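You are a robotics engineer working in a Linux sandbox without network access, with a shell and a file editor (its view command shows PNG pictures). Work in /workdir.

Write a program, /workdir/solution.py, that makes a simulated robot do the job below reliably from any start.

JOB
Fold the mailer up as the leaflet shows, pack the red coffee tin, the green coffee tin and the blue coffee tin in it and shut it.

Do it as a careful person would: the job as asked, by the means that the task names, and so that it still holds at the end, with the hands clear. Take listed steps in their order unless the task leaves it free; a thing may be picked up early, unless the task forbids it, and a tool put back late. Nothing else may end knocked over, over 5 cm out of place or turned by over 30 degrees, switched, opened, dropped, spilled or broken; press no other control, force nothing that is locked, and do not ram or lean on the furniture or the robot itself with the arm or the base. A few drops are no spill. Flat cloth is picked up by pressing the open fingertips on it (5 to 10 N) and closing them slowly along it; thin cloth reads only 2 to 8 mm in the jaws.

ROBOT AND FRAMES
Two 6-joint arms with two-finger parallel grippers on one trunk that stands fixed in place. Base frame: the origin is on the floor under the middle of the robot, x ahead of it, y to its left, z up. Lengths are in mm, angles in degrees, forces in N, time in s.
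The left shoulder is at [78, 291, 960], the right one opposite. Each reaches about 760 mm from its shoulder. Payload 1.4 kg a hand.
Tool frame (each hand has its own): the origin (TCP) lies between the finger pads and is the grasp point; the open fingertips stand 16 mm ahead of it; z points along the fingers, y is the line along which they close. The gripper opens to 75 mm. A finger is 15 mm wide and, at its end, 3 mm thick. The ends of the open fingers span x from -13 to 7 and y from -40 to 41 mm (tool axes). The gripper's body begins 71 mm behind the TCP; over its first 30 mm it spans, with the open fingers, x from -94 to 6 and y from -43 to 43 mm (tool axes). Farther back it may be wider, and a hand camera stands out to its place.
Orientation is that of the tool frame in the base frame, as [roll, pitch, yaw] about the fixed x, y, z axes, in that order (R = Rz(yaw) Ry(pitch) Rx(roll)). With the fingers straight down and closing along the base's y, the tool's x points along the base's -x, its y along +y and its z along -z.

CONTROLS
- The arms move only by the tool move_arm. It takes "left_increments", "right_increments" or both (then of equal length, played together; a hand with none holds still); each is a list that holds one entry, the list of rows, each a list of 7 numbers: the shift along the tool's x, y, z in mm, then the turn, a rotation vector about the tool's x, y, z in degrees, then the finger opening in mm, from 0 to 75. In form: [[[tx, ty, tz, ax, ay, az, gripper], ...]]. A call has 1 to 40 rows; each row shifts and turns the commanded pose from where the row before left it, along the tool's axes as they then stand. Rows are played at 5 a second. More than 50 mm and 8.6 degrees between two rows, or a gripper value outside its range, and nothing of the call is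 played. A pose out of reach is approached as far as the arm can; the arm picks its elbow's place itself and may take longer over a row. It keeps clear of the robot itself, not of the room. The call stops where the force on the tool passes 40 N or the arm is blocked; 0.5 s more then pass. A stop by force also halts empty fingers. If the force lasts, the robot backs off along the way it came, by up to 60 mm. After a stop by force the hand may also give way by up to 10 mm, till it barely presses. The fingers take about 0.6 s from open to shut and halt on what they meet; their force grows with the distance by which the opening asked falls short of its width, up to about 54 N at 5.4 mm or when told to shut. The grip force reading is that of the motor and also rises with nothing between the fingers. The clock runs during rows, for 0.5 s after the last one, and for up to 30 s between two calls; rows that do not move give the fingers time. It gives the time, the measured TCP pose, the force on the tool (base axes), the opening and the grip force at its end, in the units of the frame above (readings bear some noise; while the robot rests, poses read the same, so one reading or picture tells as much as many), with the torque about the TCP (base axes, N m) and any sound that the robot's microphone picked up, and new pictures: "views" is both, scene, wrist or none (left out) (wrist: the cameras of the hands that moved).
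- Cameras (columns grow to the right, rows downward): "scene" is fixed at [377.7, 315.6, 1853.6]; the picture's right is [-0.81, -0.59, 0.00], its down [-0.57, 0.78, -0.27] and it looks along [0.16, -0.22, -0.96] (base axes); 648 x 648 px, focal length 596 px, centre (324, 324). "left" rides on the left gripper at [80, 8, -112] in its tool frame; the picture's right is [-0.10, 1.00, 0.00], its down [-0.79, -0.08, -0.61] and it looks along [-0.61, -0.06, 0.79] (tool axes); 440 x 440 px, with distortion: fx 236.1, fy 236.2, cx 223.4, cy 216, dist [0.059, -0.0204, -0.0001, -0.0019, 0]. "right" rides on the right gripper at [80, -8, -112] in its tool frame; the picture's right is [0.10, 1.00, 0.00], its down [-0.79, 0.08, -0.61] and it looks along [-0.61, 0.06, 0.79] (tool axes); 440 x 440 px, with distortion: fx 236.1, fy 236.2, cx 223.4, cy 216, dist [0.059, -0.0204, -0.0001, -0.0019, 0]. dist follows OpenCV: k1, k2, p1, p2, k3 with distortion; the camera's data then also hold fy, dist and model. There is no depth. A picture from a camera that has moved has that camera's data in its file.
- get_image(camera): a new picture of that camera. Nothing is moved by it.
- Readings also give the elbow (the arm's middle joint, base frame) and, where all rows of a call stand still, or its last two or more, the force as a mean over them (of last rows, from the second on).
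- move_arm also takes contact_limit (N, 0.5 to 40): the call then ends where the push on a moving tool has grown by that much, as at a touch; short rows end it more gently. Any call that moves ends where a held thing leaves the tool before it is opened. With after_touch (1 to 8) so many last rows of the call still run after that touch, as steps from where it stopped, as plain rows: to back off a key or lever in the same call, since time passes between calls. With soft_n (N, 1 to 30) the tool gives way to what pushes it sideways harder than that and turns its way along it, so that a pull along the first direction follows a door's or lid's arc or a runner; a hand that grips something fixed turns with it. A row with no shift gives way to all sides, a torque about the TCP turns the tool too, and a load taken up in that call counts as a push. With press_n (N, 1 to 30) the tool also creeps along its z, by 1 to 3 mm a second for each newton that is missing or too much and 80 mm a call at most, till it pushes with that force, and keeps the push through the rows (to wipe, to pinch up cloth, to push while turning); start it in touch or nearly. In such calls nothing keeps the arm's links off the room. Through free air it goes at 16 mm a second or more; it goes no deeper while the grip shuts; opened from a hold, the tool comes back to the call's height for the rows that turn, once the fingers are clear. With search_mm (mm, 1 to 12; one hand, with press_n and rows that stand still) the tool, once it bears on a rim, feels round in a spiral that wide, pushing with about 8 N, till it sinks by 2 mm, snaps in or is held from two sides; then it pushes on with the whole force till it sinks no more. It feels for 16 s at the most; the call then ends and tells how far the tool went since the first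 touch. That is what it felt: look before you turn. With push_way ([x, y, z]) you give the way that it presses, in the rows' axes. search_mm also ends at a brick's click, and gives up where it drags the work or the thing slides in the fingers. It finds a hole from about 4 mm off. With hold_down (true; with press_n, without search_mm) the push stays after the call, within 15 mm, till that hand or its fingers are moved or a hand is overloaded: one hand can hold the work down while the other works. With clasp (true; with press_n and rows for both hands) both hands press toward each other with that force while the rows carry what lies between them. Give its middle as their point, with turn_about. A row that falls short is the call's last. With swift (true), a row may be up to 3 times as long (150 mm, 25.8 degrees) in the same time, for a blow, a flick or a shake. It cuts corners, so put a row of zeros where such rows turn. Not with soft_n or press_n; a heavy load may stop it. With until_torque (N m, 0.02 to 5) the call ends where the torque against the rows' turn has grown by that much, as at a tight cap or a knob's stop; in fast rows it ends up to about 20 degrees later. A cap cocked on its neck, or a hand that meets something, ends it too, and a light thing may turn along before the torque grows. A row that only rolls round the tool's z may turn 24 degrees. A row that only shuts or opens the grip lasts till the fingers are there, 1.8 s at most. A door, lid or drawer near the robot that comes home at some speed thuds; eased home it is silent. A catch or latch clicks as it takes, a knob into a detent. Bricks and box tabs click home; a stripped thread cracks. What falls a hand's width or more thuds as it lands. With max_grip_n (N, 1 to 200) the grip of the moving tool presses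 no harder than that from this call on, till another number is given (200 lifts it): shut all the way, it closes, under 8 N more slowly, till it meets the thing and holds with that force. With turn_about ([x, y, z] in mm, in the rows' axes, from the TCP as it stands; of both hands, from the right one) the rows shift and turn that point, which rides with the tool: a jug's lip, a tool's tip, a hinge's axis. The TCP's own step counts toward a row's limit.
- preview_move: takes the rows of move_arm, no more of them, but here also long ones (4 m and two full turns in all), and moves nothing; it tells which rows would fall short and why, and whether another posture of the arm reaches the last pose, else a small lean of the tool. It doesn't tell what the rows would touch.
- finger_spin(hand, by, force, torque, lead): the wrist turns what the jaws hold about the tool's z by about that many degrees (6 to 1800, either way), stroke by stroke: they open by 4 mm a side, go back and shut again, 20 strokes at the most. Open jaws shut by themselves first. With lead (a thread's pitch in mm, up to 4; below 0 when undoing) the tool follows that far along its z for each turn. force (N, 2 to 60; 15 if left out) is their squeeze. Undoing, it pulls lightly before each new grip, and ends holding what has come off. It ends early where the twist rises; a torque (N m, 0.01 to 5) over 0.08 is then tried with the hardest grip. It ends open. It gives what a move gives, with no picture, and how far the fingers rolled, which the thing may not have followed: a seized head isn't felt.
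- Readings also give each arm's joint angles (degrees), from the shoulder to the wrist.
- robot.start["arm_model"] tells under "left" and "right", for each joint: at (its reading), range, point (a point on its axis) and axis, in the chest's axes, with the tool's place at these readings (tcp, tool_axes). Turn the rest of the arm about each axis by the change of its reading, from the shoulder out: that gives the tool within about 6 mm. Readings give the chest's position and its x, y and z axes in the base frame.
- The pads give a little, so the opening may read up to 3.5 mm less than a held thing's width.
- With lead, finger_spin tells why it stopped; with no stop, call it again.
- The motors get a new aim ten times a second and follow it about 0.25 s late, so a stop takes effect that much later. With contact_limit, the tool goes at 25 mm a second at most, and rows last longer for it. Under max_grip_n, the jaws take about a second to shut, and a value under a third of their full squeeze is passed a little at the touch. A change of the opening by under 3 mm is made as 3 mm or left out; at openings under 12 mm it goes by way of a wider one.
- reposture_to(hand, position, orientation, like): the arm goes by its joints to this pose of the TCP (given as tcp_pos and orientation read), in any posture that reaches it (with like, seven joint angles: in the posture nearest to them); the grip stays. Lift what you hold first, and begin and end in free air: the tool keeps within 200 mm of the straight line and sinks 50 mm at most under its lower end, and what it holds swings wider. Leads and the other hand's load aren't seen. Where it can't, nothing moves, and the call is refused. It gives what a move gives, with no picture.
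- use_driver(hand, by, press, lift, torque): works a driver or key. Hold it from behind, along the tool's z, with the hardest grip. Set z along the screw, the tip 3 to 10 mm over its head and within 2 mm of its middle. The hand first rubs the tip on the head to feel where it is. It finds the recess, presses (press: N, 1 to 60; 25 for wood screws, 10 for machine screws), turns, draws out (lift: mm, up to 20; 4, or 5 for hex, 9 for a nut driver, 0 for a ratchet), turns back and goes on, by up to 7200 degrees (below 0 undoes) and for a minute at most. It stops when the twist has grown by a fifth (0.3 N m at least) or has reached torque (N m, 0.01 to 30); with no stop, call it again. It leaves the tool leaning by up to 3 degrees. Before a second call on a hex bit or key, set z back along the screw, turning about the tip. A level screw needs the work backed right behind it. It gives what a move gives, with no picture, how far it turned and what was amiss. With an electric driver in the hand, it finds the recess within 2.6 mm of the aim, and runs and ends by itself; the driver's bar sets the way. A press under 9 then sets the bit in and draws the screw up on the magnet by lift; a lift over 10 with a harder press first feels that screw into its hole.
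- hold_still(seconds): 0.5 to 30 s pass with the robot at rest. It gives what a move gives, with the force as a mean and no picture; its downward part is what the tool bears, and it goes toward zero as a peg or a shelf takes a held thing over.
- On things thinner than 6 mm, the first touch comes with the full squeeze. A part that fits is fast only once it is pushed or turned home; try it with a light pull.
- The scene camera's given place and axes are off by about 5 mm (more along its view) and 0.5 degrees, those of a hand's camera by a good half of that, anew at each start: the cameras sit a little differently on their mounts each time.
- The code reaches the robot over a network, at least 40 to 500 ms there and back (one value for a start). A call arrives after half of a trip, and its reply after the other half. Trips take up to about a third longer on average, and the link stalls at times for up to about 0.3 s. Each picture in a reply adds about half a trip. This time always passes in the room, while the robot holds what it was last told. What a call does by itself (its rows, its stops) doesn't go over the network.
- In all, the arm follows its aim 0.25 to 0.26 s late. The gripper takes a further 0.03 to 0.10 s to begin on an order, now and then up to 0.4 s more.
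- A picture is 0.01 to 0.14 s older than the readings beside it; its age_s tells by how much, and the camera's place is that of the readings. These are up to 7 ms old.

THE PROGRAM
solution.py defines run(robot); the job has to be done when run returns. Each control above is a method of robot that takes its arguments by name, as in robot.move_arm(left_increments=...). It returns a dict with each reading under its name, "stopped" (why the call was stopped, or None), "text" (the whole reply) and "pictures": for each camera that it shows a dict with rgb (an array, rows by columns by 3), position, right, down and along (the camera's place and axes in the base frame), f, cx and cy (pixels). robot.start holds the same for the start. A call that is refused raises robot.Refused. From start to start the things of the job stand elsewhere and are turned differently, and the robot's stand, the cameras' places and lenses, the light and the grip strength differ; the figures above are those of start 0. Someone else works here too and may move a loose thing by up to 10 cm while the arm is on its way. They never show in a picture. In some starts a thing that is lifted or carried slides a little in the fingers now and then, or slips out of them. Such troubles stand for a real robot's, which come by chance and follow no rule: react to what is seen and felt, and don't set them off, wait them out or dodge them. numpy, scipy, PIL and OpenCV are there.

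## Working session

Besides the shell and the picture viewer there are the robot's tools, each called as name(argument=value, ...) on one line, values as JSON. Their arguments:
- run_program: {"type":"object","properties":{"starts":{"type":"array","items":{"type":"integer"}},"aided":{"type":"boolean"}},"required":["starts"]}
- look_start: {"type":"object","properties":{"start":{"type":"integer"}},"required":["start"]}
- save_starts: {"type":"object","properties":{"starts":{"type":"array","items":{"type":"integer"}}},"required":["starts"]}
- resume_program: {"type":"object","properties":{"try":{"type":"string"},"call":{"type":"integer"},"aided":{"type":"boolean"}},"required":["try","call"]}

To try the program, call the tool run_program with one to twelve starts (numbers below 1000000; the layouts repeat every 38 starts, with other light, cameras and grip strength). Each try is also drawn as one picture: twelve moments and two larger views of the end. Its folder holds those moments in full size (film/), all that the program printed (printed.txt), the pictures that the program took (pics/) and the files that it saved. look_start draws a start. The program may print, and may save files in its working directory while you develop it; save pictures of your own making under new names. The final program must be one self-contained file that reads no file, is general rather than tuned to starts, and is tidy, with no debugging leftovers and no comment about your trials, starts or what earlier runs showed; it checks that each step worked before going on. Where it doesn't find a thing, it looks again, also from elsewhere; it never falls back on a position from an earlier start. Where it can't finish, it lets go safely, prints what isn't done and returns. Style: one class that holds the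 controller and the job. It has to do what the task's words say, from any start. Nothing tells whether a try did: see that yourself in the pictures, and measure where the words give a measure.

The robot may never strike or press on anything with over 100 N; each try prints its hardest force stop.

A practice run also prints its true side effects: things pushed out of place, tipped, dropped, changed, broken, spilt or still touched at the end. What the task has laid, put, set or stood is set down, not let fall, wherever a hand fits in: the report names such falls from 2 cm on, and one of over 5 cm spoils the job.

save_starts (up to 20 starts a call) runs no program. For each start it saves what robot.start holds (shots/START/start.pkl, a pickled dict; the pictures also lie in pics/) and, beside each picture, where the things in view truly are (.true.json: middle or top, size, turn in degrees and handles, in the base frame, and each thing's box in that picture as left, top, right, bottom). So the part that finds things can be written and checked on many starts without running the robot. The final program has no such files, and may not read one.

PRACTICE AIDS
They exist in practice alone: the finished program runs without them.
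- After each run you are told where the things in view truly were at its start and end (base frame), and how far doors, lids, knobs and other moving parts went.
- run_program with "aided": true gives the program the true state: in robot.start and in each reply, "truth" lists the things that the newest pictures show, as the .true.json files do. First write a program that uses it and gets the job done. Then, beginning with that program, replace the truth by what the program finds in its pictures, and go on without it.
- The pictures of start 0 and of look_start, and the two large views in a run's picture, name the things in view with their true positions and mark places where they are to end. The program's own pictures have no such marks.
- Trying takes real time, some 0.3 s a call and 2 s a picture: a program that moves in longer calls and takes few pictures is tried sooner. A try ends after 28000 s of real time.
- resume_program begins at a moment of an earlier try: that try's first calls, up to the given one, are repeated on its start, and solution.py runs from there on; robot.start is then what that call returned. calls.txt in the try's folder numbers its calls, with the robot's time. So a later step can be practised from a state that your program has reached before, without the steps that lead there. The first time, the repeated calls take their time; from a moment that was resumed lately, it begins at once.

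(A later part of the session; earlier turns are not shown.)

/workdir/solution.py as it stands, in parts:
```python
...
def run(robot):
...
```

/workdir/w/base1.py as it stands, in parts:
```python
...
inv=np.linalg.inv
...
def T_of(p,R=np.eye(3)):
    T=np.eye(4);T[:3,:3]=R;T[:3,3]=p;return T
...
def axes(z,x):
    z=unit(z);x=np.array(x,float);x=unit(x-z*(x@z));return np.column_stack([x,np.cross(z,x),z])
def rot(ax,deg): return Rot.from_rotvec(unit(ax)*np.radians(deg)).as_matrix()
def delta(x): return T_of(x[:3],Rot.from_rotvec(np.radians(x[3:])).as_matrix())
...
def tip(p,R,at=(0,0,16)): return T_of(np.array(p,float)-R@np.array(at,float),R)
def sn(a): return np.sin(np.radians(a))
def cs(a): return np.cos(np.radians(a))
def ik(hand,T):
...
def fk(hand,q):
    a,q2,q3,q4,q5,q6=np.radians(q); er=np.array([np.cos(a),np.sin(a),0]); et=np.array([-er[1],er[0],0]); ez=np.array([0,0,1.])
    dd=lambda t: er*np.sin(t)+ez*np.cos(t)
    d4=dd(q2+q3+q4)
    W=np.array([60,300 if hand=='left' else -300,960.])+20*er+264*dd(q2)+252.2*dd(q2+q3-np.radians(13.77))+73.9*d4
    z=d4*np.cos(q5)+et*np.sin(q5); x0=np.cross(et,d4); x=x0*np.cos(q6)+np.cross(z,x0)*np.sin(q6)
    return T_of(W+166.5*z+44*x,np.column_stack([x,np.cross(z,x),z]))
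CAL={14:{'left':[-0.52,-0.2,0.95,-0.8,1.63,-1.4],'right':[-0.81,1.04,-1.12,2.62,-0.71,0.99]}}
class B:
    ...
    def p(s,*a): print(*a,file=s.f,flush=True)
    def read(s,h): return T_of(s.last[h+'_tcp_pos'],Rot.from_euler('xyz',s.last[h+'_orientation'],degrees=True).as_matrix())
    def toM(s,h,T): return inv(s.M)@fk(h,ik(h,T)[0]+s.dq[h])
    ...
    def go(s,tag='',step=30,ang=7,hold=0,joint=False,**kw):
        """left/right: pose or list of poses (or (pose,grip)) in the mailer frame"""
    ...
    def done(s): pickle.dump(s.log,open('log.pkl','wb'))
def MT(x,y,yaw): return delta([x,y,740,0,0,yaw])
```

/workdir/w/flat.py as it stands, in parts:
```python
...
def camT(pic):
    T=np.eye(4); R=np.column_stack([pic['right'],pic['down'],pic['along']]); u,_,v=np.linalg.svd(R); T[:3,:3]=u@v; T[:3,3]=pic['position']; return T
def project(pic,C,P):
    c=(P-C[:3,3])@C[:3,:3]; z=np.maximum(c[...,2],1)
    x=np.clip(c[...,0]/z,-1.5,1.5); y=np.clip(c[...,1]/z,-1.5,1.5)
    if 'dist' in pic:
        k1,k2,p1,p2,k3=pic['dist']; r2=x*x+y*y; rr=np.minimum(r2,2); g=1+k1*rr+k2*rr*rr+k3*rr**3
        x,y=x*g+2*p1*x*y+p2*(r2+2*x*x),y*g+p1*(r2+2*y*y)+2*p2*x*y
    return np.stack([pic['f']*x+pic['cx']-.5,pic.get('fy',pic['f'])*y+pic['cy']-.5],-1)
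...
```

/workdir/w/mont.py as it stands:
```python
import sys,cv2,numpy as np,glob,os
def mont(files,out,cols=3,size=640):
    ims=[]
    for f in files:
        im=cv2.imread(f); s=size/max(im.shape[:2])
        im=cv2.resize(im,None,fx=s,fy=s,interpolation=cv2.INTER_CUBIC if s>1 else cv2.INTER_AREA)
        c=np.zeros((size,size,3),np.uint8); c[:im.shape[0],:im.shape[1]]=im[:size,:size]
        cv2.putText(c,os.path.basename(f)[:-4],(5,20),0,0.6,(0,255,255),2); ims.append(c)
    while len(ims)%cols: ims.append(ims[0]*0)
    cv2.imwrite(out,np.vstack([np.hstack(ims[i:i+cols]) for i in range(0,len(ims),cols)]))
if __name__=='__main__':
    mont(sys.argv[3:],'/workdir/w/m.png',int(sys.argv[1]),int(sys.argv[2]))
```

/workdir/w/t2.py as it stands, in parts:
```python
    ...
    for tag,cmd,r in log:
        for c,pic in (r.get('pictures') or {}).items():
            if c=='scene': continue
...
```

run_program(starts=[14])

```text
start 14: the program ran to its end; ended at 18 s after 10 calls; force stops 0; side effects: none; picture: runs/008_start14/film.png
truly, at the start (base frame, mm): mailer middle [353.0, 66.0, 741.0], turned -102.0 degrees; coffee tin middle [488.0, -280.0, 768.0], turned 64.0 degrees; mailer inside top [357.0, 65.0, 743.0], turned -102.0 degrees; coffee tin middle [579.0, -307.0, 768.0], turned 73.0 degrees; coffee tin middle [670.0, -334.0, 768.0], turned 82.0 degrees; mailer front wall middle [258.0, 86.0, 741.0], turned to 0.0 degrees (shut 90.0, open 0.0); mailer right front ear middle [231.0, -46.0, 741.0], turned to -0.0 degrees (shut 90.0, open 0.0); mailer right outer wall middle [324.0, -71.0, 741.0], turned to 0.0 degrees (shut 90.0, open 0.0); mailer right wall top middle [317.0, -106.0, 741.0], turned to 0.0 degrees (shut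 90.0, open 0.0); mailer right inner wall middle [310.0, -139.0, 741.0], turned to 0.0 degrees (shut 90.0, open 0.0); mailer back wall middle [449.0, 45.0, 741.0], turned to -0.0 degrees (shut 90.0, open 0.0); mailer right back ear middle [420.0, -86.0, 741.0], turned to 0.0 degrees (shut 90.0, open 0.0); mailer left front ear middle [286.0, 217.0, 741.0], turned to -0.0 degrees (shut 90.0, open 0.0); mailer left outer wall middle [382.0, 202.0, 741.0], turned to 0.0 degrees (shut 90.0, open 0.0); mailer left wall top middle [389.0, 237.0, 741.0], turned to 0.0 degrees (shut 90.0, open 0.0); mailer left back ear middle [476.0, 177.0, 741.0], turned to 0.0 degrees (shut 90.0, open 0.0)
truly, at the end (base frame, mm): mailer middle [353.0, 66.0, 741.0], turned -102.0 degrees; coffee tin middle [488.0, -280.0, 768.0], turned 64.0 degrees; mailer inside top [357.0, 65.0, 743.0], turned -102.0 degrees; coffee tin middle [579.0, -307.0, 768.0], turned 73.0 degrees; coffee tin middle [670.0, -334.0, 768.0], turned 82.0 degrees; mailer back wall middle [449.0, 45.0, 741.0], turned to -0.0 degrees (shut 90.0, open 0.0); mailer lid middle [543.0, 25.0, 741.0], turned to 0.0 degrees (shut 90.0, open 0.0); mailer right back ear middle [420.0, -86.0, 741.0], turned to 0.0 degrees (shut 90.0, open 0.0); mailer right lid wing middle [520.0, -93.0, 741.0], turned to 0.0 degrees (shut 90.0, open 0.0); mailer left back ear middle [476.0, 177.0, 741.0], turned to 0.0 degrees (shut 90.0, open 0.0); mailer left lid wing middle [570.0, 143.0, 741.0], turned to 0.0 degrees (shut 90.0, open 0.0); mailer right outer wall middle [324.0, -71.0, 741.0], turned to 0.0 degrees (shut 90.0, open 0.0); mailer tuck flap middle [634.0, 6.0, 741.0], turned to -0.0 degrees (shut 90.0, open 0.0); mailer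 left outer wall middle [382.0, 202.0, 741.0], turned to 0.0 degrees (shut 90.0, open 0.0); mailer front wall middle [258.0, 86.0, 741.0], turned to 0.0 degrees (shut 90.0, open 0.0); mailer right wall top middle [317.0, -106.0, 741.0], turned to 0.0 degrees (shut 90.0, open 0.0)
truly, parts that move: mailer front wall turns from 90 (shut) to 0 (open) degrees: 0 at the start, 0 to 0 on the way, 0 at the end; mailer right front ear turns from 90 (shut) to 0 (open) degrees: -0 at the start, -0 to -0 on the way, -0 at the end; mailer right outer wall turns from 90 (shut) to 0 (open) degrees: 0 at the start, 0 to 0 on the way, 0 at the end; mailer right wall top turns from 90 (shut) to 0 (open) degrees: 0 at the start, 0 to 0 on the way, 0 at the end; mailer right inner wall turns from 90 (shut) to 0 (open) degrees: 0 at the start, 0 to 0 on the way, 0 at the end; mailer back wall turns from 90 (shut) to 0 (open) degrees: -0 at the start, -0 to -0 on the way, -0 at the end; mailer right back ear turns from 90 (shut) to 0 (open) degrees: 0 at the start, 0 to 0 on the way, 0 at the end; mailer left front ear turns from 90 (shut) to 0 (open) degrees: -0 at the start, -0 to -0 on the way, -0 at the end
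margin pre right 0 -126.3 [  23.9   51.4  166.2 -130.1   55.6  -91. ]
margin pre right 0 -106.7 [  45.1   41.1  146.6 -100.3   34.4  -91. ]
margin pre right 0 -87.5 [  32.2   42.1  162.6 -117.2   47.4  -91. ]
margin pre right 0 -82.5 [ 26.2  25.2 158.1 -95.8  53.3  -1. ]
margin pre right 0 -14.4 [ 38.5  30.  144.  -86.5  41.   -1. ]
```

```bash
cd /workdir; R=$(ls -d runs/* | tail -1); cat $R/log.txt; python3 w/mont.py 2 800 $(ls $R/pics/*.png | tail -n 4)
```

```text
  !! margin pre right 0 -126.3 [  23.9   51.4  166.2 -130.1   55.6  -91. ]
1 pre l tip [  5.   42.4 122.1] err [ 15.2 -17.7  18.1] F [-1.1 -2.3 -0.2] w 75.0  
1 pre r tip [117.2  89.4  77.9] err [ -3.6  86.1 -68.5] F [-0.2  0.2 -1.8] w 0.0  
  !! margin pre right 0 -106.7 [  45.1   41.1  146.6 -100.3   34.4  -91. ]
2 pre r tip [-10.1 122.3  65.4] err [  1.2 119.2 -96.1] F [ 9.8 -3.3  1.7] w 0.0  
   truth 
  !! margin pre right 0 -87.5 [  32.2   42.1  162.6 -117.2   47.4  -91. ]
4 pre r tip [ 78.1 107.3  84.5] err [ -2.7 104.1 -76.9] F [-1.1  1.2 -2.9] w 0.0  
  !! margin pre right 0 -82.5 [ 26.2  25.2 158.1 -95.8  53.3  -1. ]
5 pre r tip [ 75.7 101.1  86.2] err [ -5.  102.8 -75.2] F [ 0.8 -1.5  2.7] w 0.0  
  !! margin pre right 0 -14.4 [ 38.5  30.  144.  -86.5  41.   -1. ]
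6 pre r tip [ -3.7 117.   67.4] err [  0.6 118.7 -94.1] F [ 0.9 -1.3  1.3] w 0.0  
   truth 
   truth 
9 pre r tip [ -3.8 118.2  67.5] err [  0.4 119.9 -94. ] F [ 0.5 -0.4  1.4] w 15.0  
   truth 
```

View /workdir/w/m.png

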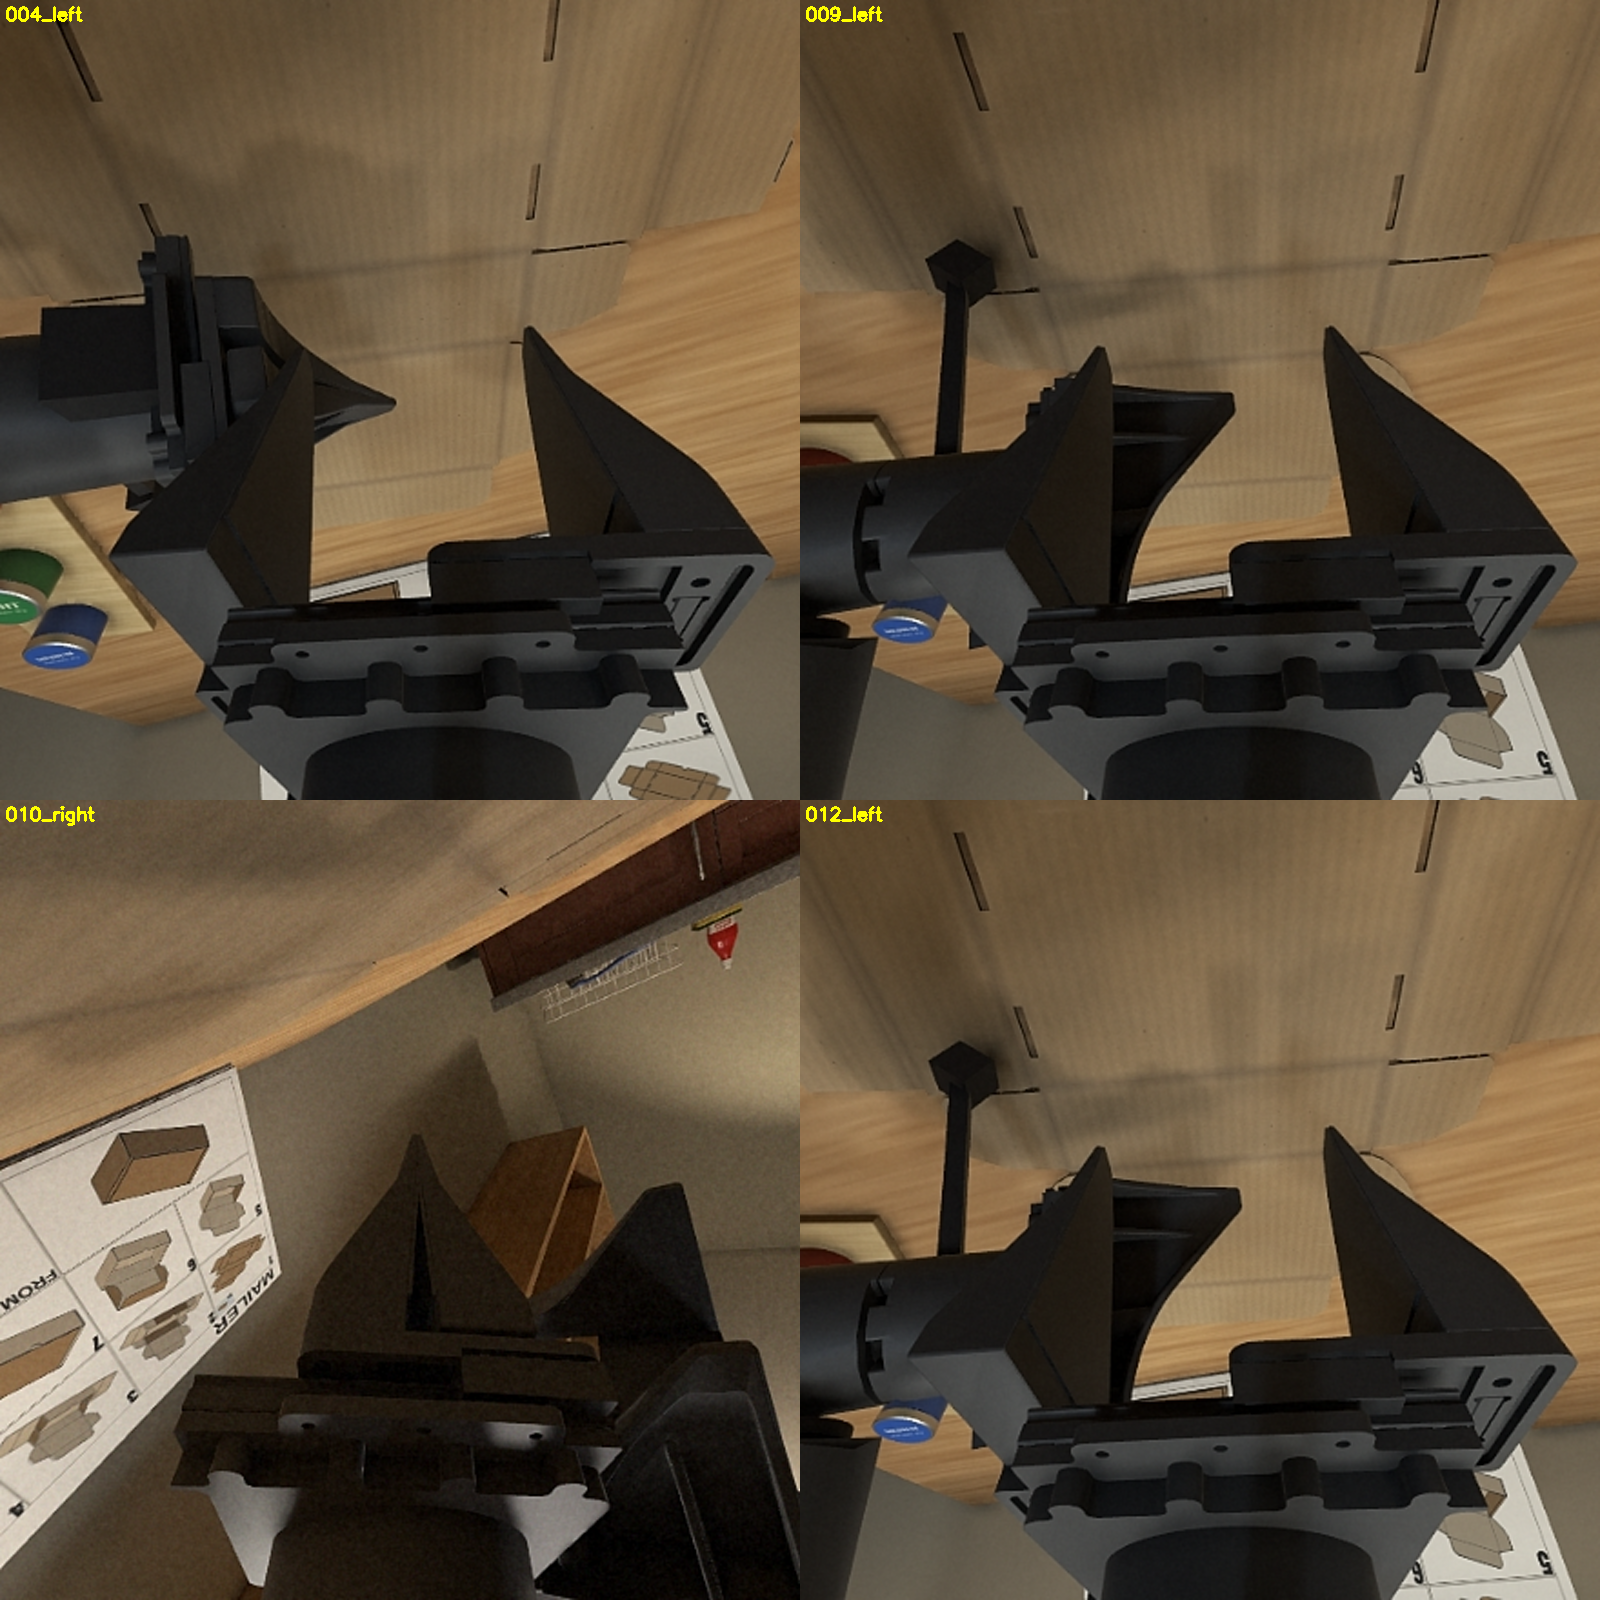

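```bash
cd /workdir; cat > w/t4.py <<'E'
import sys;sys.path.insert(0,'w')
from flat import project,camT
from base1 import *
log=pickle.load(open('runs/008_start14/log.pkl','rb'))
def rd(r,h): return T_of(r[h+'_tcp_pos'],Rot.from_euler('xyz',r[h+'_orientation'],degrees=True).as_matrix())
def tr(r,h): return fk(h,ik(h,rd(r,h))[0]+CAL[14][h])
ims=[]
for k,pl in((2,'y'),(6,'x')):
    r=log[k][2]; st=log[k-1][2]; pic=r['pictures']['left']
    C=tr(st,'left')@inv(rd(st,'left'))@camT(pic)@delta([-3.31,1.29,-.63,0,0,0]); C=inv(tr(st,'right'))@C
    Z,A=np.meshgrid(np.arange(-170,30,.25),np.arange(-110,110,.25))
    P=np.stack([A,A*0,Z],-1) if pl=='x' else np.stack([A*0-10,A,Z],-1)
    q=project(pic,C,P).astype(np.float32); im=cv2.remap(pic['rgb'][:,:,::-1].copy(),q[...,0],q[...,1],cv2.INTER_CUBIC)
    im=(255*(im/255.)**.6).astype(np.uint8)
    for z in range(-160,30,20): cv2.line(im,((z+170)*4,0),((z+170)*4,880),(0,200,0),1); cv2.putText(im,str(z),((z+170)*4,12),0,.45,(0,0,255),1)
    for a in range(-100,110,20): cv2.line(im,(0,(a+110)*4),(800,(a+110)*4),(0,200,0),1); cv2.putText(im,str(a),(760,(a+110)*4),0,.45,(0,0,255),1)
    ims.append(im)
cv2.imwrite('w/m.png',np.hstack(ims))
E
python3 w/t4.py
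cat > w/mock.py <<'E'
"""Offline stand-in: perfect tracking, no physics. usage: mock.py start"""
import sys,pickle,os,importlib.util,numpy as np
from scipy.spatial.transform import Rotation as Rot
class Mock:
    class Refused(Exception): pass
    def __init__(s,st):
        s.start=st; s.st=dict(st); s.t=0
    def move_arm(s,**kw):
        s.st=dict(s.st)
        for h in('left','right'):
            if h+'_increments' not in kw: continue
            p=np.array(s.st[h+'_tcp_pos']); R=Rot.from_euler('xyz',s.st[h+'_orientation'],degrees=True)
            rows=kw[h+'_increments'][0]; assert 1<=len(rows)<=40
            for r in rows:
                assert np.linalg.norm(r[:3])<=50 and np.linalg.norm(r[3:6])<=8.6 and 0<=r[6]<=75,r
                p=p+R.apply(r[:3]); R=R*Rot.from_rotvec(r[3:6],degrees=True)
            s.st[h+'_tcp_pos']=p; s.st[h+'_orientation']=R.as_euler('xyz',degrees=True); s.st[h+'_grip_width']=rows[-1][6]
        s.st['time_s']+=len(rows)*.2+.7
        return s.st
    def get_image(s,camera): return s.st
    def hold_still(s,seconds): return s.st
if __name__=='__main__':
    st=pickle.load(open(f'/workdir/shots/{sys.argv[1]}/start.pkl','rb'))
    sp=importlib.util.spec_from_file_location('sol','/workdir/solution.py'); m=importlib.util.module_from_spec(sp); sp.loader.exec_module(m)
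    os.makedirs('/tmp/mock',exist_ok=True); os.chdir('/tmp/mock'); r=Mock(st); m.run(r); print('mock time',round(r.st['time_s']))
E
```

```text
(no output)
```

View /workdir/w/m.png

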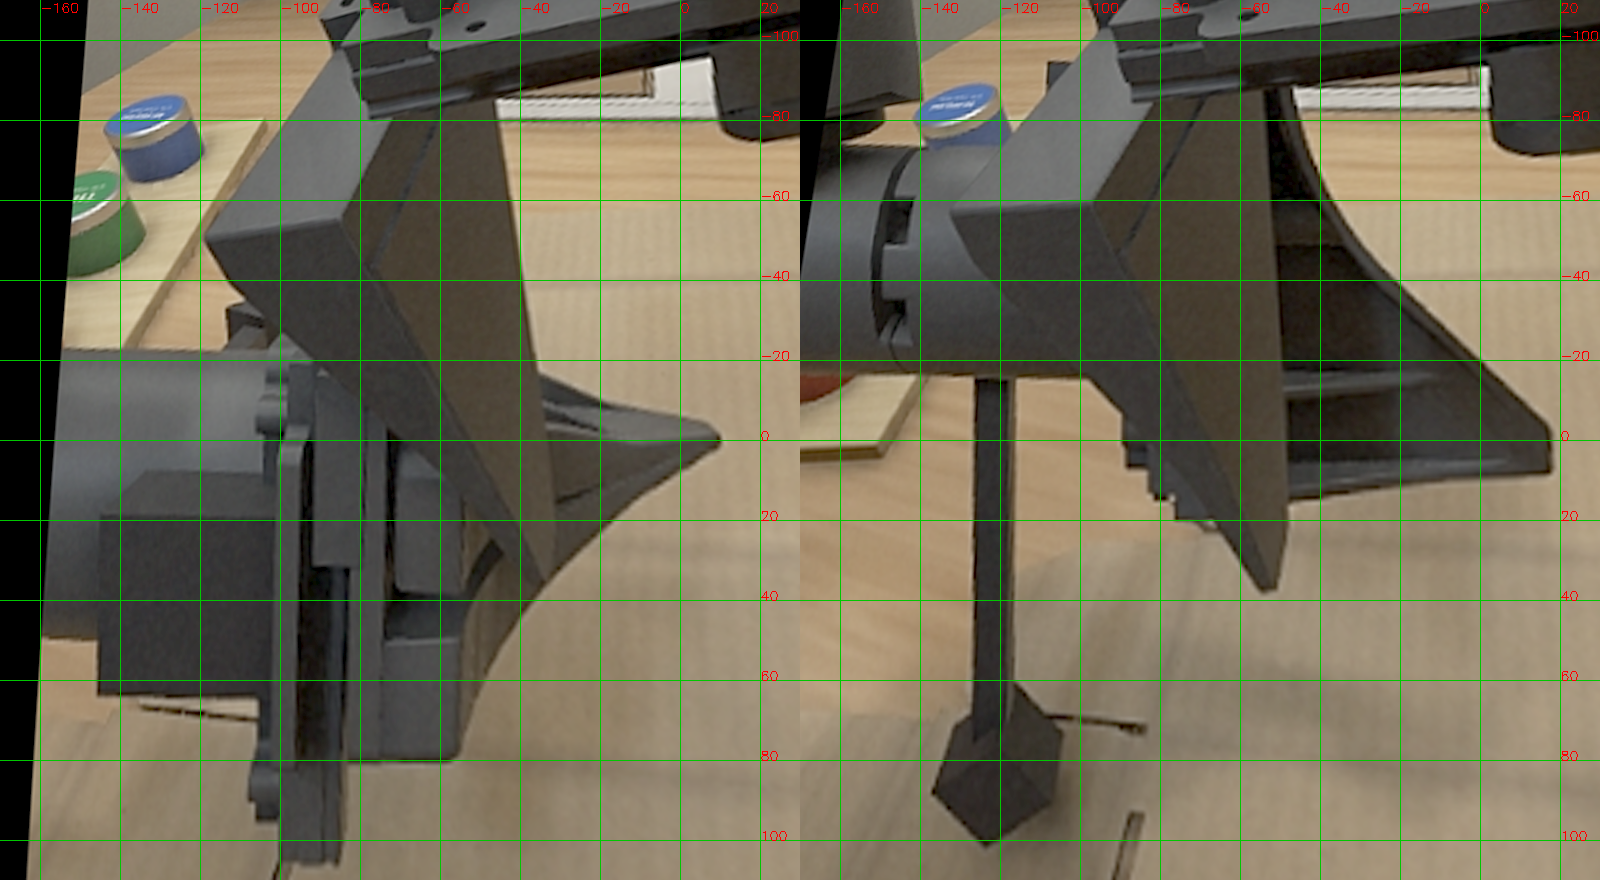

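```bash
cd /workdir; cat w/base1.py - > solution.py <<'E'
def run(robot):
    b=B(robot,MT(351.6,65.8,-102),CAL[14])
    RL=axes([0.15,0,-1],[-0.5,-1,0])
    RR=axes([-sn(12),0,-cs(12)],[0,-1,0])
    b.go('pre',left=(tip([-30,0,60],RL),0),right=(tip([176,95,60],RR),0),joint=True)
    b.go('down',left=tip([-30,0,5],RL),right=tip([176,95,5],RR),step=15)
    b.go('down',left=tip([-30,0,-9],RL),right=tip([176,95,-1.5],RR),hold=2,step=3)
    b.go('in',right=[tip([160,95,0],RR),tip([140,95,0.5],RR)],step=4,hold=1)
    b.go('lift',right=[tip([105+60*cs(a)-26,95,1+60*sn(a)],RR) for a in(3,6,10,15,20,25,30)],step=8,views='scene')
    b.go('lift',right=[tip([105+60*cs(a)-26,95,1+60*sn(a)],RR) for a in(40,50)],step=8,views='scene')
    b.go('off',right=[tip([200,95,70],RR),tip([247,0,60],RR)],hold=3,views='scene')
    b.go('down',right=tip([247,0,5],RR),step=15)
    b.go('down',right=tip([247,0,-1.5],RR),hold=2,step=3)
    b.go('in',right=[tip([230,0,0],RR),tip([205,0,0.5],RR)],step=4,hold=1)
    b.go('lift',right=[tip([u,0,z],RR) for u,z in((205,4),(205,10),(202,25),(195,40),(185,55),(170,70))],step=8,views='scene')
    b.go('lift',right=[tip([u,0,z],RR) for u,z in((150,80),(130,85))],step=8,views='scene')
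    b.go('off',right=[tip([260,0,90],RR)],hold=3,views='scene')
    b.done()
E
python3 w/mock.py 14
```

```text
mock time 30
```

run_program(starts=[14], aided=true)

```text
start 14: the program ran to its end; ended at 30 s after 13 calls; force stops 0; side effects: mailer is still touched; picture: runs/009_start14/film.png
truly, at the start (base frame, mm): mailer middle [353.0, 66.0, 741.0], turned -102.0 degrees; coffee tin middle [488.0, -280.0, 768.0], turned 64.0 degrees; mailer inside top [357.0, 65.0, 743.0], turned -102.0 degrees; coffee tin middle [579.0, -307.0, 768.0], turned 73.0 degrees; coffee tin middle [670.0, -334.0, 768.0], turned 82.0 degrees; mailer front wall middle [258.0, 86.0, 741.0], turned to 0.0 degrees (shut 90.0, open 0.0); mailer right front ear middle [231.0, -46.0, 741.0], turned to -0.0 degrees (shut 90.0, open 0.0); mailer right outer wall middle [324.0, -71.0, 741.0], turned to 0.0 degrees (shut 90.0, open 0.0); mailer right wall top middle [317.0, -106.0, 741.0], turned to 0.0 degrees (shut 90.0, open 0.0); mailer right inner wall middle [310.0, -139.0, 741.0], turned to 0.0 degrees (shut 90.0, open 0.0); mailer back wall middle [449.0, 45.0, 741.0], turned to -0.0 degrees (shut 90.0, open 0.0); mailer right back ear middle [420.0, -86.0, 741.0], turned to 0.0 degrees (shut 90.0, open 0.0); mailer left front ear middle [286.0, 217.0, 741.0], turned to -0.0 degrees (shut 90.0, open 0.0); mailer left outer wall middle [382.0, 202.0, 741.0], turned to 0.0 degrees (shut 90.0, open 0.0); mailer left wall top middle [389.0, 237.0, 741.0], turned to 0.0 degrees (shut 90.0, open 0.0); mailer left back ear middle [476.0, 177.0, 741.0], turned to 0.0 degrees (shut 90.0, open 0.0)
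truly, at the end (base frame, mm): mailer middle [353.0, 76.0, 741.0], turned -101.0 degrees; coffee tin middle [488.0, -280.0, 768.0], turned 64.0 degrees; mailer inside top [357.0, 75.0, 743.0], turned -101.0 degrees; coffee tin middle [579.0, -307.0, 768.0], turned 73.0 degrees; coffee tin middle [670.0, -334.0, 768.0], turned 82.0 degrees; mailer back wall middle [449.0, 56.0, 741.0], turned to 0.0 degrees (shut 90.0, open 0.0); mailer front wall middle [257.0, 95.0, 742.0], turned to 0.0 degrees (shut 90.0, open 0.0); mailer left outer wall middle [381.0, 213.0, 742.0], turned to 0.1 degrees (shut 90.0, open 0.0); mailer right inner wall middle [312.0, -129.0, 744.0], turned to 0.7 degrees (shut 90.0, open 0.0); mailer right wall top middle [318.0, -96.0, 742.0], turned to 3.2 degrees (shut 90.0, open 0.0); mailer left back ear middle [475.0, 189.0, 742.0], turned to 0.0 degrees (shut 90.0, open 0.0); mailer left front ear middle [285.0, 227.0, 742.0], turned to 0.0 degrees (shut 90.0, open 0.0); mailer left wall top middle [388.0, 247.0, 742.0], turned to -0.0 degrees (shut 90.0, open 0.0); mailer right outer wall middle [325.0, -61.0, 741.0], turned to -0.0 degrees (shut 90.0, open 0.0); mailer left inner wall middle [395.0, 281.0, 742.0], turned to -0.0 degrees (shut 90.0, open 0.0); mailer right back ear middle [421.0, -76.0, 742.0], turned to 1.7 degrees (shut 90.0, open 0.0)
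truly, parts that move: mailer front wall turns from 90 (shut) to 0 (open) degrees: 0 at the start, 0 to 0 on the way, 0 at the end; mailer right front ear turns from 90 (shut) to 0 (open) degrees: -0 at the start, -0 to -0 on the way, 0 at the end; mailer right outer wall turns from 90 (shut) to 0 (open) degrees: 0 at the start, 0 to 0 on the way, -0 at the end; mailer right wall top turns from 90 (shut) to 0 (open) degrees: 0 at the start, 0 to 3.2 on the way, 3.2 at the end; mailer right inner wall turns from 90 (shut) to 0 (open) degrees: 0 at the start, 0 to 0.7 on the way, 0.7 at the end; mailer back wall turns from 90 (shut) to 0 (open) degrees: -0 at the start, -0 to -0 on the way, 0 at the end; mailer right back ear turns from 90 (shut) to 0 (open) degrees: 0 at the start, 0 to 1.7 on the way, 1.7 at the end; mailer left front ear turns from 90 (shut) to 0 (open) degrees: -0 at the start, -0 to -0 on the way, 0 at the end
```

```bash
cd /workdir; cat $(ls -d runs/* | tail -1)/log.txt
```

```text
1 pre l tip [-29.6  -1.1  63.2] err [ 0.4 -1.1  3.2] F [0.  0.8 1. ] w 0.0  
1 pre r tip [177.7  97.   60. ] err [1.7 2.  0. ] F [ 1.6 -2.9  0.3] w 0.0  
2 down l tip [-30.    1.3   7. ] err [-0.   1.3  2. ] F [ 0.8 -0.9  0.2] w 0.0  
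2 down r tip [176.6  96.2   6.3] err [0.6 1.2 1.3] F [0.9 0.2 2.8] w 0.0  
3 down l tip [-30.   -0.4  -1.2] err [ 0.  -0.3  7.8] F [-0.9 -0.7 16.6] w 0.0  
3 down r tip [176.5  94.5  -1. ] err [ 0.6 -0.5  0.5] F [0.1 0.1 0.7] w 0.0  
4 in r tip [169.6  93.1  -1.7] err [27.7 -2.  -1.9] F [11.1  0.9  7. ] w 0.0  
5 lift r tip [134.5  93.2  29.1] err [ 3.2 -1.8 -1.8] F [-0.3  0.9 -1.2] w 0.0  
   truth M[353.0, 70.0, 741.0],-101.0,tilt0 RBE=2
6 lift r tip [118.4  94.9  45.5] err [ 0.8 -0.1 -1.5] F [ 0.8 -0.5 -0.1] w 0.0  
   truth M[353.0, 70.0, 741.0],-101.0,tilt0 RBE=2
7 off r tip [245.3   0.2  60.3] err [-1.7  0.3  0.4] F [-0.4  1.4 -0.6] w 0.0  
   truth M[353.0, 70.0, 741.0],-101.0,tilt0 RBE=2
8 down r tip [246.2   0.4   6.2] err [-0.8  0.4  1.2] F [ 1.1 -1.6  1.1] w 0.0  
9 down r tip [247.6   0.2  -0.3] err [0.6 0.3 1.2] F [ 0.1 -0.8  1. ] w 0.0  
10 in r tip [235.9  -2.3  -1.2] err [28.8 -2.4 -1.4] F [12.   3.8 16.9] w 0.0  
11 lift r tip [172.    0.6  67.6] err [ 1.9  0.6 -2.3] F [ 1.  -0.4 -0.8] w 0.0  
   truth M[353.0, 76.0, 741.0],-102.0,tilt0 RBE=2 RIW=1 RWT=3
12 lift r tip [130.8  -0.5  83.6] err [ 0.8 -0.5 -1.4] F [ 2.4 -1.6 -0.2] w 0.0  
   truth M[353.0, 76.0, 741.0],-102.0,tilt0 RBE=2 RIW=1 RWT=3
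13 off r tip [261.8   1.8  87. ] err [ 1.7  1.8 -3. ] F [-0.6  1.9 -0.7] w 0.0  
   truth M[353.0, 76.0, 741.0],-101.0,tilt0 RBE=2 RIW=1 RWT=3
```

```bash
cd /workdir; cat w/base1.py - > solution.py <<'E'
def run(robot):
    b=B(robot,MT(351.6,65.8,-102),CAL[14])
    R0=axes([-sn(2.5),0,-cs(2.5)],[0,-1,0])
    print(R0[:,1])
    sy=-np.sign(R0[0,1])
    def P(a,w,z): return tip([101,90,z],rot([0,-1,0],a)@R0,at=(2,sy*w/2,16))
    b.go('pre',left=(tip([-200,0,200],axes([0,0,-1],[0,-1,0])),0),right=(P(0,72,60),72),joint=True)
    b.go('down',right=P(0,72,8),step=15,hold=2)
    b.go('down',right=P(0,72,-3),step=3,hold=2,views='wrist')
    b.go('close',right=(P(0,65,-3),0),hold=6,max_grip_n=6,views='wrist')
    b.p(b.last['text'])
    for a in(5,15,30,45,60):
        b.go('rot%d'%a,right=P(a,65,-3),ang=3,hold=1,views='both' if a in(30,60) else 'scene')
    b.go('open',right=(P(60,65,-3),75),hold=4,views='scene')
    b.go('off',right=[P(60,65,100)],hold=3,views='scene')
    b.go('wait',right=None,hold=30,views='scene')
    b.done()
E
python3 w/mock.py 14
```

```text
[-1.  0.  0.]
margin rot30 right 0 -15.2 [ 36.   82.6  22.7  93.1 -17.6  49.6]
margin rot45 right 0 -60.6 [ 39.2  89.6  14.9 108.2 -24.8  57.6]
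margin rot60 right 0 -96.3 [ 41.6  93.8  14.9 120.1 -30.   66.8]
margin open right 0 -96.3 [ 41.6  93.8  14.9 120.1 -30.   66.8]
margin off right 0 -125.4 [ 41.6  84.1  14.9 129.8 -30.   66.8]
margin wait right 0 -125.4 [ 41.6  84.1  14.9 129.8 -30.   66.8]
mock time 29
```

run_program(starts=[14], aided=true)

```text
start 14: the program ran to its end; ended at 31 s after 12 calls; force stops 0; side effects: none; picture: runs/010_start14/film.png
truly, at the start (base frame, mm): mailer middle [353.0, 66.0, 741.0], turned -102.0 degrees; coffee tin middle [488.0, -280.0, 768.0], turned 64.0 degrees; mailer inside top [357.0, 65.0, 743.0], turned -102.0 degrees; coffee tin middle [579.0, -307.0, 768.0], turned 73.0 degrees; coffee tin middle [670.0, -334.0, 768.0], turned 82.0 degrees; mailer front wall middle [258.0, 86.0, 741.0], turned to 0.0 degrees (shut 90.0, open 0.0); mailer right front ear middle [231.0, -46.0, 741.0], turned to -0.0 degrees (shut 90.0, open 0.0); mailer right outer wall middle [324.0, -71.0, 741.0], turned to 0.0 degrees (shut 90.0, open 0.0); mailer right wall top middle [317.0, -106.0, 741.0], turned to 0.0 degrees (shut 90.0, open 0.0); mailer right inner wall middle [310.0, -139.0, 741.0], turned to 0.0 degrees (shut 90.0, open 0.0); mailer back wall middle [449.0, 45.0, 741.0], turned to -0.0 degrees (shut 90.0, open 0.0); mailer right back ear middle [420.0, -86.0, 741.0], turned to 0.0 degrees (shut 90.0, open 0.0); mailer left front ear middle [286.0, 217.0, 741.0], turned to -0.0 degrees (shut 90.0, open 0.0); mailer left outer wall middle [382.0, 202.0, 741.0], turned to 0.0 degrees (shut 90.0, open 0.0); mailer left wall top middle [389.0, 237.0, 741.0], turned to 0.0 degrees (shut 90.0, open 0.0); mailer left back ear middle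 [476.0, 177.0, 741.0], turned to 0.0 degrees (shut 90.0, open 0.0)
truly, at the end (base frame, mm): mailer middle [362.0, 83.0, 741.0], turned -96.0 degrees; coffee tin middle [488.0, -280.0, 768.0], turned 64.0 degrees; mailer inside top [365.0, 82.0, 743.0], turned -96.0 degrees; coffee tin middle [579.0, -307.0, 768.0], turned 73.0 degrees; coffee tin middle [670.0, -334.0, 768.0], turned 82.0 degrees; mailer right wall top middle [343.0, -91.0, 742.0], turned to -0.0 degrees (shut 90.0, open 0.0); mailer right inner wall middle [340.0, -125.0, 742.0], turned to -0.0 degrees (shut 90.0, open 0.0); mailer right back ear middle [444.0, -61.0, 742.0], turned to -0.0 degrees (shut 90.0, open 0.0); mailer right outer wall middle [347.0, -56.0, 742.0], turned to 0.1 degrees (shut 90.0, open 0.0); mailer right lid wing middle [544.0, -58.0, 742.0], turned to 0.0 degrees (shut 90.0, open 0.0); mailer right front ear middle [251.0, -41.0, 742.0], turned to 0.0 degrees (shut 90.0, open 0.0); mailer back wall middle [459.0, 73.0, 742.0], turned to 0.0 degrees (shut 90.0, open 0.0); mailer left wall top middle [380.0, 257.0, 742.0], turned to 0.0 degrees (shut 90.0, open 0.0); mailer left inner wall middle [383.0, 291.0, 742.0], turned to 0.0 degrees (shut 90.0, open 0.0); mailer left outer wall middle [376.0, 222.0, 742.0], turned to 0.0 degrees (shut 90.0, open 0.0); mailer left back ear middle [472.0, 207.0, 742.0], turned to 0.0 degrees (shut 90.0, open 0.0)
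truly, parts that move: mailer front wall turns from 90 (shut) to 0 (open) degrees: 0 at the start, 0 to 0 on the way, -0 at the end; mailer right front ear turns from 90 (shut) to 0 (open) degrees: -0 at the start, -0 to -0 on the way, 0 at the end; mailer right outer wall turns from 90 (shut) to 0 (open) degrees: 0 at the start, 0 to 0.1 on the way, 0.1 at the end; mailer right wall top turns from 90 (shut) to 0 (open) degrees: 0 at the start, 0 to 0 on the way, -0 at the end; mailer right inner wall turns from 90 (shut) to 0 (open) degrees: 0 at the start, 0 to 0 on the way, -0 at the end; mailer back wall turns from 90 (shut) to 0 (open) degrees: -0 at the start, -0 to -0 on the way, 0 at the end; mailer right back ear turns from 90 (shut) to 0 (open) degrees: 0 at the start, 0 to 5.4 on the way, -0 at the end; mailer left front ear turns from 90 (shut) to 0 (open) degrees: -0 at the start, -0 to -0 on the way, -0 at the end
[-1.  0.  0.]
margin rot30 right 0 -15.2 [ 36.   82.6  22.7  93.1 -17.6  49.6]
margin rot45 right 0 -60.6 [ 39.2  89.6  14.9 108.2 -24.8  57.6]
margin rot60 right 0 -96.3 [ 41.6  93.8  14.9 120.1 -30.   66.8]
margin open right 0 -96.3 [ 41.6  93.8  14.9 120.1 -30.   66.8]
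margin off right 0 -125.4 [ 41.6  84.1  14.9 129.8 -30.   66.8]
margin wait right 0 -125.4 [ 41.6  84.1  14.9 129.8 -30.   66.8]
```

```bash
cd /workdir; cat $(ls -d runs/* | tail -1)/log.txt | grep -v -E '^(right|left|chest|time)_?[ a-f,h-z]'
```

```text
1 pre l tip [-199.2   -3.1  200.4] err [ 0.8 -3.1  0.4] F [-0.3  0.9 -0.4] w 0.0  
1 pre r tip [137.5  93.7  58.7] err [0.6 1.7 0.2] F [ 2.3 -3.2  0.1] w 72.0  
2 down r tip [137.   93.6   7.5] err [0.1 1.6 1.1] F [ 0.1 -0.3  1. ] w 72.0  
3 down r tip [137.3  92.6  -0.6] err [0.3 0.5 3.9] F [-1.1  1.4  8. ] w 72.0  
   truth M[353.0, 66.0, 741.0],-102.0,tilt0
4 close r tip [137.1  91.8  -0.5] err [ 3.4 -0.1  3.9] F [ 4.2 -1.4  6.2] w 64.5  
   truth M[353.0, 67.0, 742.0],-102.0,tilt0 RBE=1
left_grip_width: 0.0
left_grasp_force: 43.1
right_grip_width: 64.5
right_grasp_force: 4.2
5 rot5 r tip [137.   91.6   2.3] err [ 3.3 -0.3  3.9] F [ 4.1 -0.5  7.7] w 61.2  
   truth M[353.0, 68.0, 742.0],-102.0,tilt0 RBE=5
6 rot15 r tip [134.6  91.2   6.8] err [ 1.7 -0.8  2.7] F [1.1 1.6 4.9] w 44.2  
   truth M[353.0, 68.0, 742.0],-102.0,tilt0
  !! margin rot30 right 0 -15.2 [ 36.   82.6  22.7  93.1 -17.6  49.6]
7 rot30 r tip [121.1 100.3   4.9] err [-7.9  7.7 -6.7] F [ 5.3 -4.5  0.4] w 0.0  
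   truth M[358.0, 70.0, 742.0],-100.0,tilt0
  !! margin rot45 right 0 -60.6 [ 39.2  89.6  14.9 108.2 -24.8  57.6]
8 rot45 r tip [128.6  92.1   4.8] err [-29.4  29.9 -12.2] F [ 3.2 -3.2  0.4] w 0.0  
   truth M[358.0, 70.0, 742.0],-100.0,tilt0
  !! margin rot60 right 0 -96.3 [ 41.6  93.8  14.9 120.1 -30.   66.8]
9 rot60 r tip [140.3  82.5   4.7] err [-47.3  46.6 -22.4] F [-2.2  1.8 -0.5] w 0.0  
   truth M[357.0, 69.0, 742.0],-100.0,tilt0
  !! margin open right 0 -96.3 [ 41.6  93.8  14.9 120.1 -30.   66.8]
10 open r tip [144.1  98.4  19.4] err [-43.5  61.4  -7.8] F [ 16.4 -10.   20.1] w 73.2  
   truth M[363.0, 83.0, 742.0],-95.0,tilt0
  !! margin off right 0 -125.4 [ 41.6  84.1  14.9 129.8 -30.   66.8]
11 off r tip [179.4  83.7  85.6] err [ -8.3  47.9 -28.8] F [-2.5  2.3 -1. ] w 75.0  
   truth M[362.0, 83.0, 741.0],-96.0,tilt0
  !! margin wait right 0 -125.4 [ 41.6  84.1  14.9 129.8 -30.   66.8]
12 wait r tip [179.5  83.6  85.7] err [ -8.2  47.8 -28.7] F [-1.7  1.3 -0.7] w 75.0  
   truth M[362.0, 83.0, 741.0],-96.0,tilt0
```

```bash
cd /workdir; R=$(ls -d runs/* | tail -1); ls $R/pics/*right.png; python3 -c "
import cv2,glob,numpy as np
f=sorted(glob.glob('$R/pics/*right.png'))[1:3]
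cv2.imwrite('w/m.png',np.vstack([cv2.resize(cv2.imread(x)[120:250,110:350],None,fx=5,fy=5,interpolation=cv2.INTER_CUBIC) for x in f]))"
```

```text
runs/010_start14/pics/000_right.png
runs/010_start14/pics/004_right.png
runs/010_start14/pics/005_right.png
runs/010_start14/pics/008_right.png
runs/010_start14/pics/010_right.png
```

View /workdir/w/m.png

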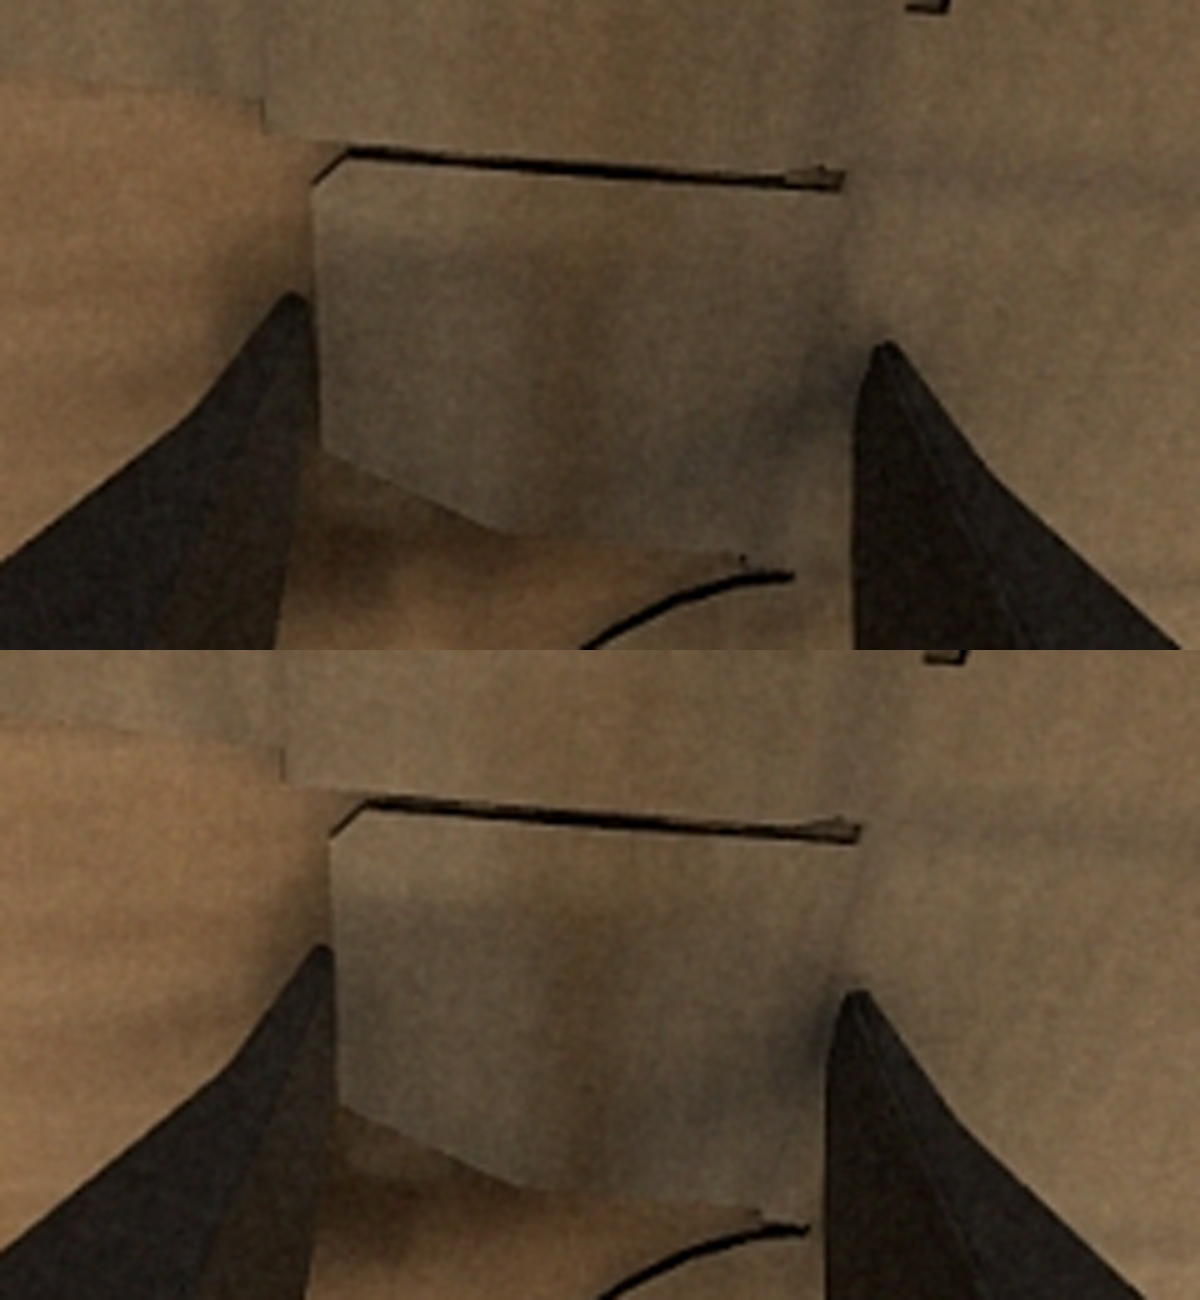

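```bash
cd /workdir; cat w/base1.py - > solution.py <<'E'
def run(robot):
    b=B(robot,MT(351.6,65.8,-102),CAL[14])
    R0=axes([-sn(2.5),0,-cs(2.5)],[0,-1,0])
    sy=-np.sign(R0[0,1])
    def P(a,w,z): return tip([99,-88,z],rot([0,-1,0],a)@R0,at=(2,sy*w/2,16))
    b.go('pre',right=(tip([400,50,200],axes([0,0,-1],[0,-1,0])),0))
    b.go('pre',left=(P(0,72,60),72),joint=True)
    b.go('down',left=P(0,72,8),step=15,hold=2)
    b.go('down',left=P(0,72,-10),step=3,hold=2,views='wrist')
    b.go('close',left=(P(0,69,-10),0),hold=6,max_grip_n=6,views='wrist')
    for a in(5,10,15,30,45,60):
        b.go('rot%d'%a,left=P(a,69,-10),ang=3,hold=1,views='both' if a in(30,60) else 'scene')
    b.go('open',left=(P(60,69,-5),75),hold=4,views='scene')
    b.go('off',left=[P(60,69,100)],hold=3,views='scene')
    b.go('wait',left=None,hold=30,views='scene')
    b.done()
E
python3 w/mock.py 14
```

```text
mock time 30
```

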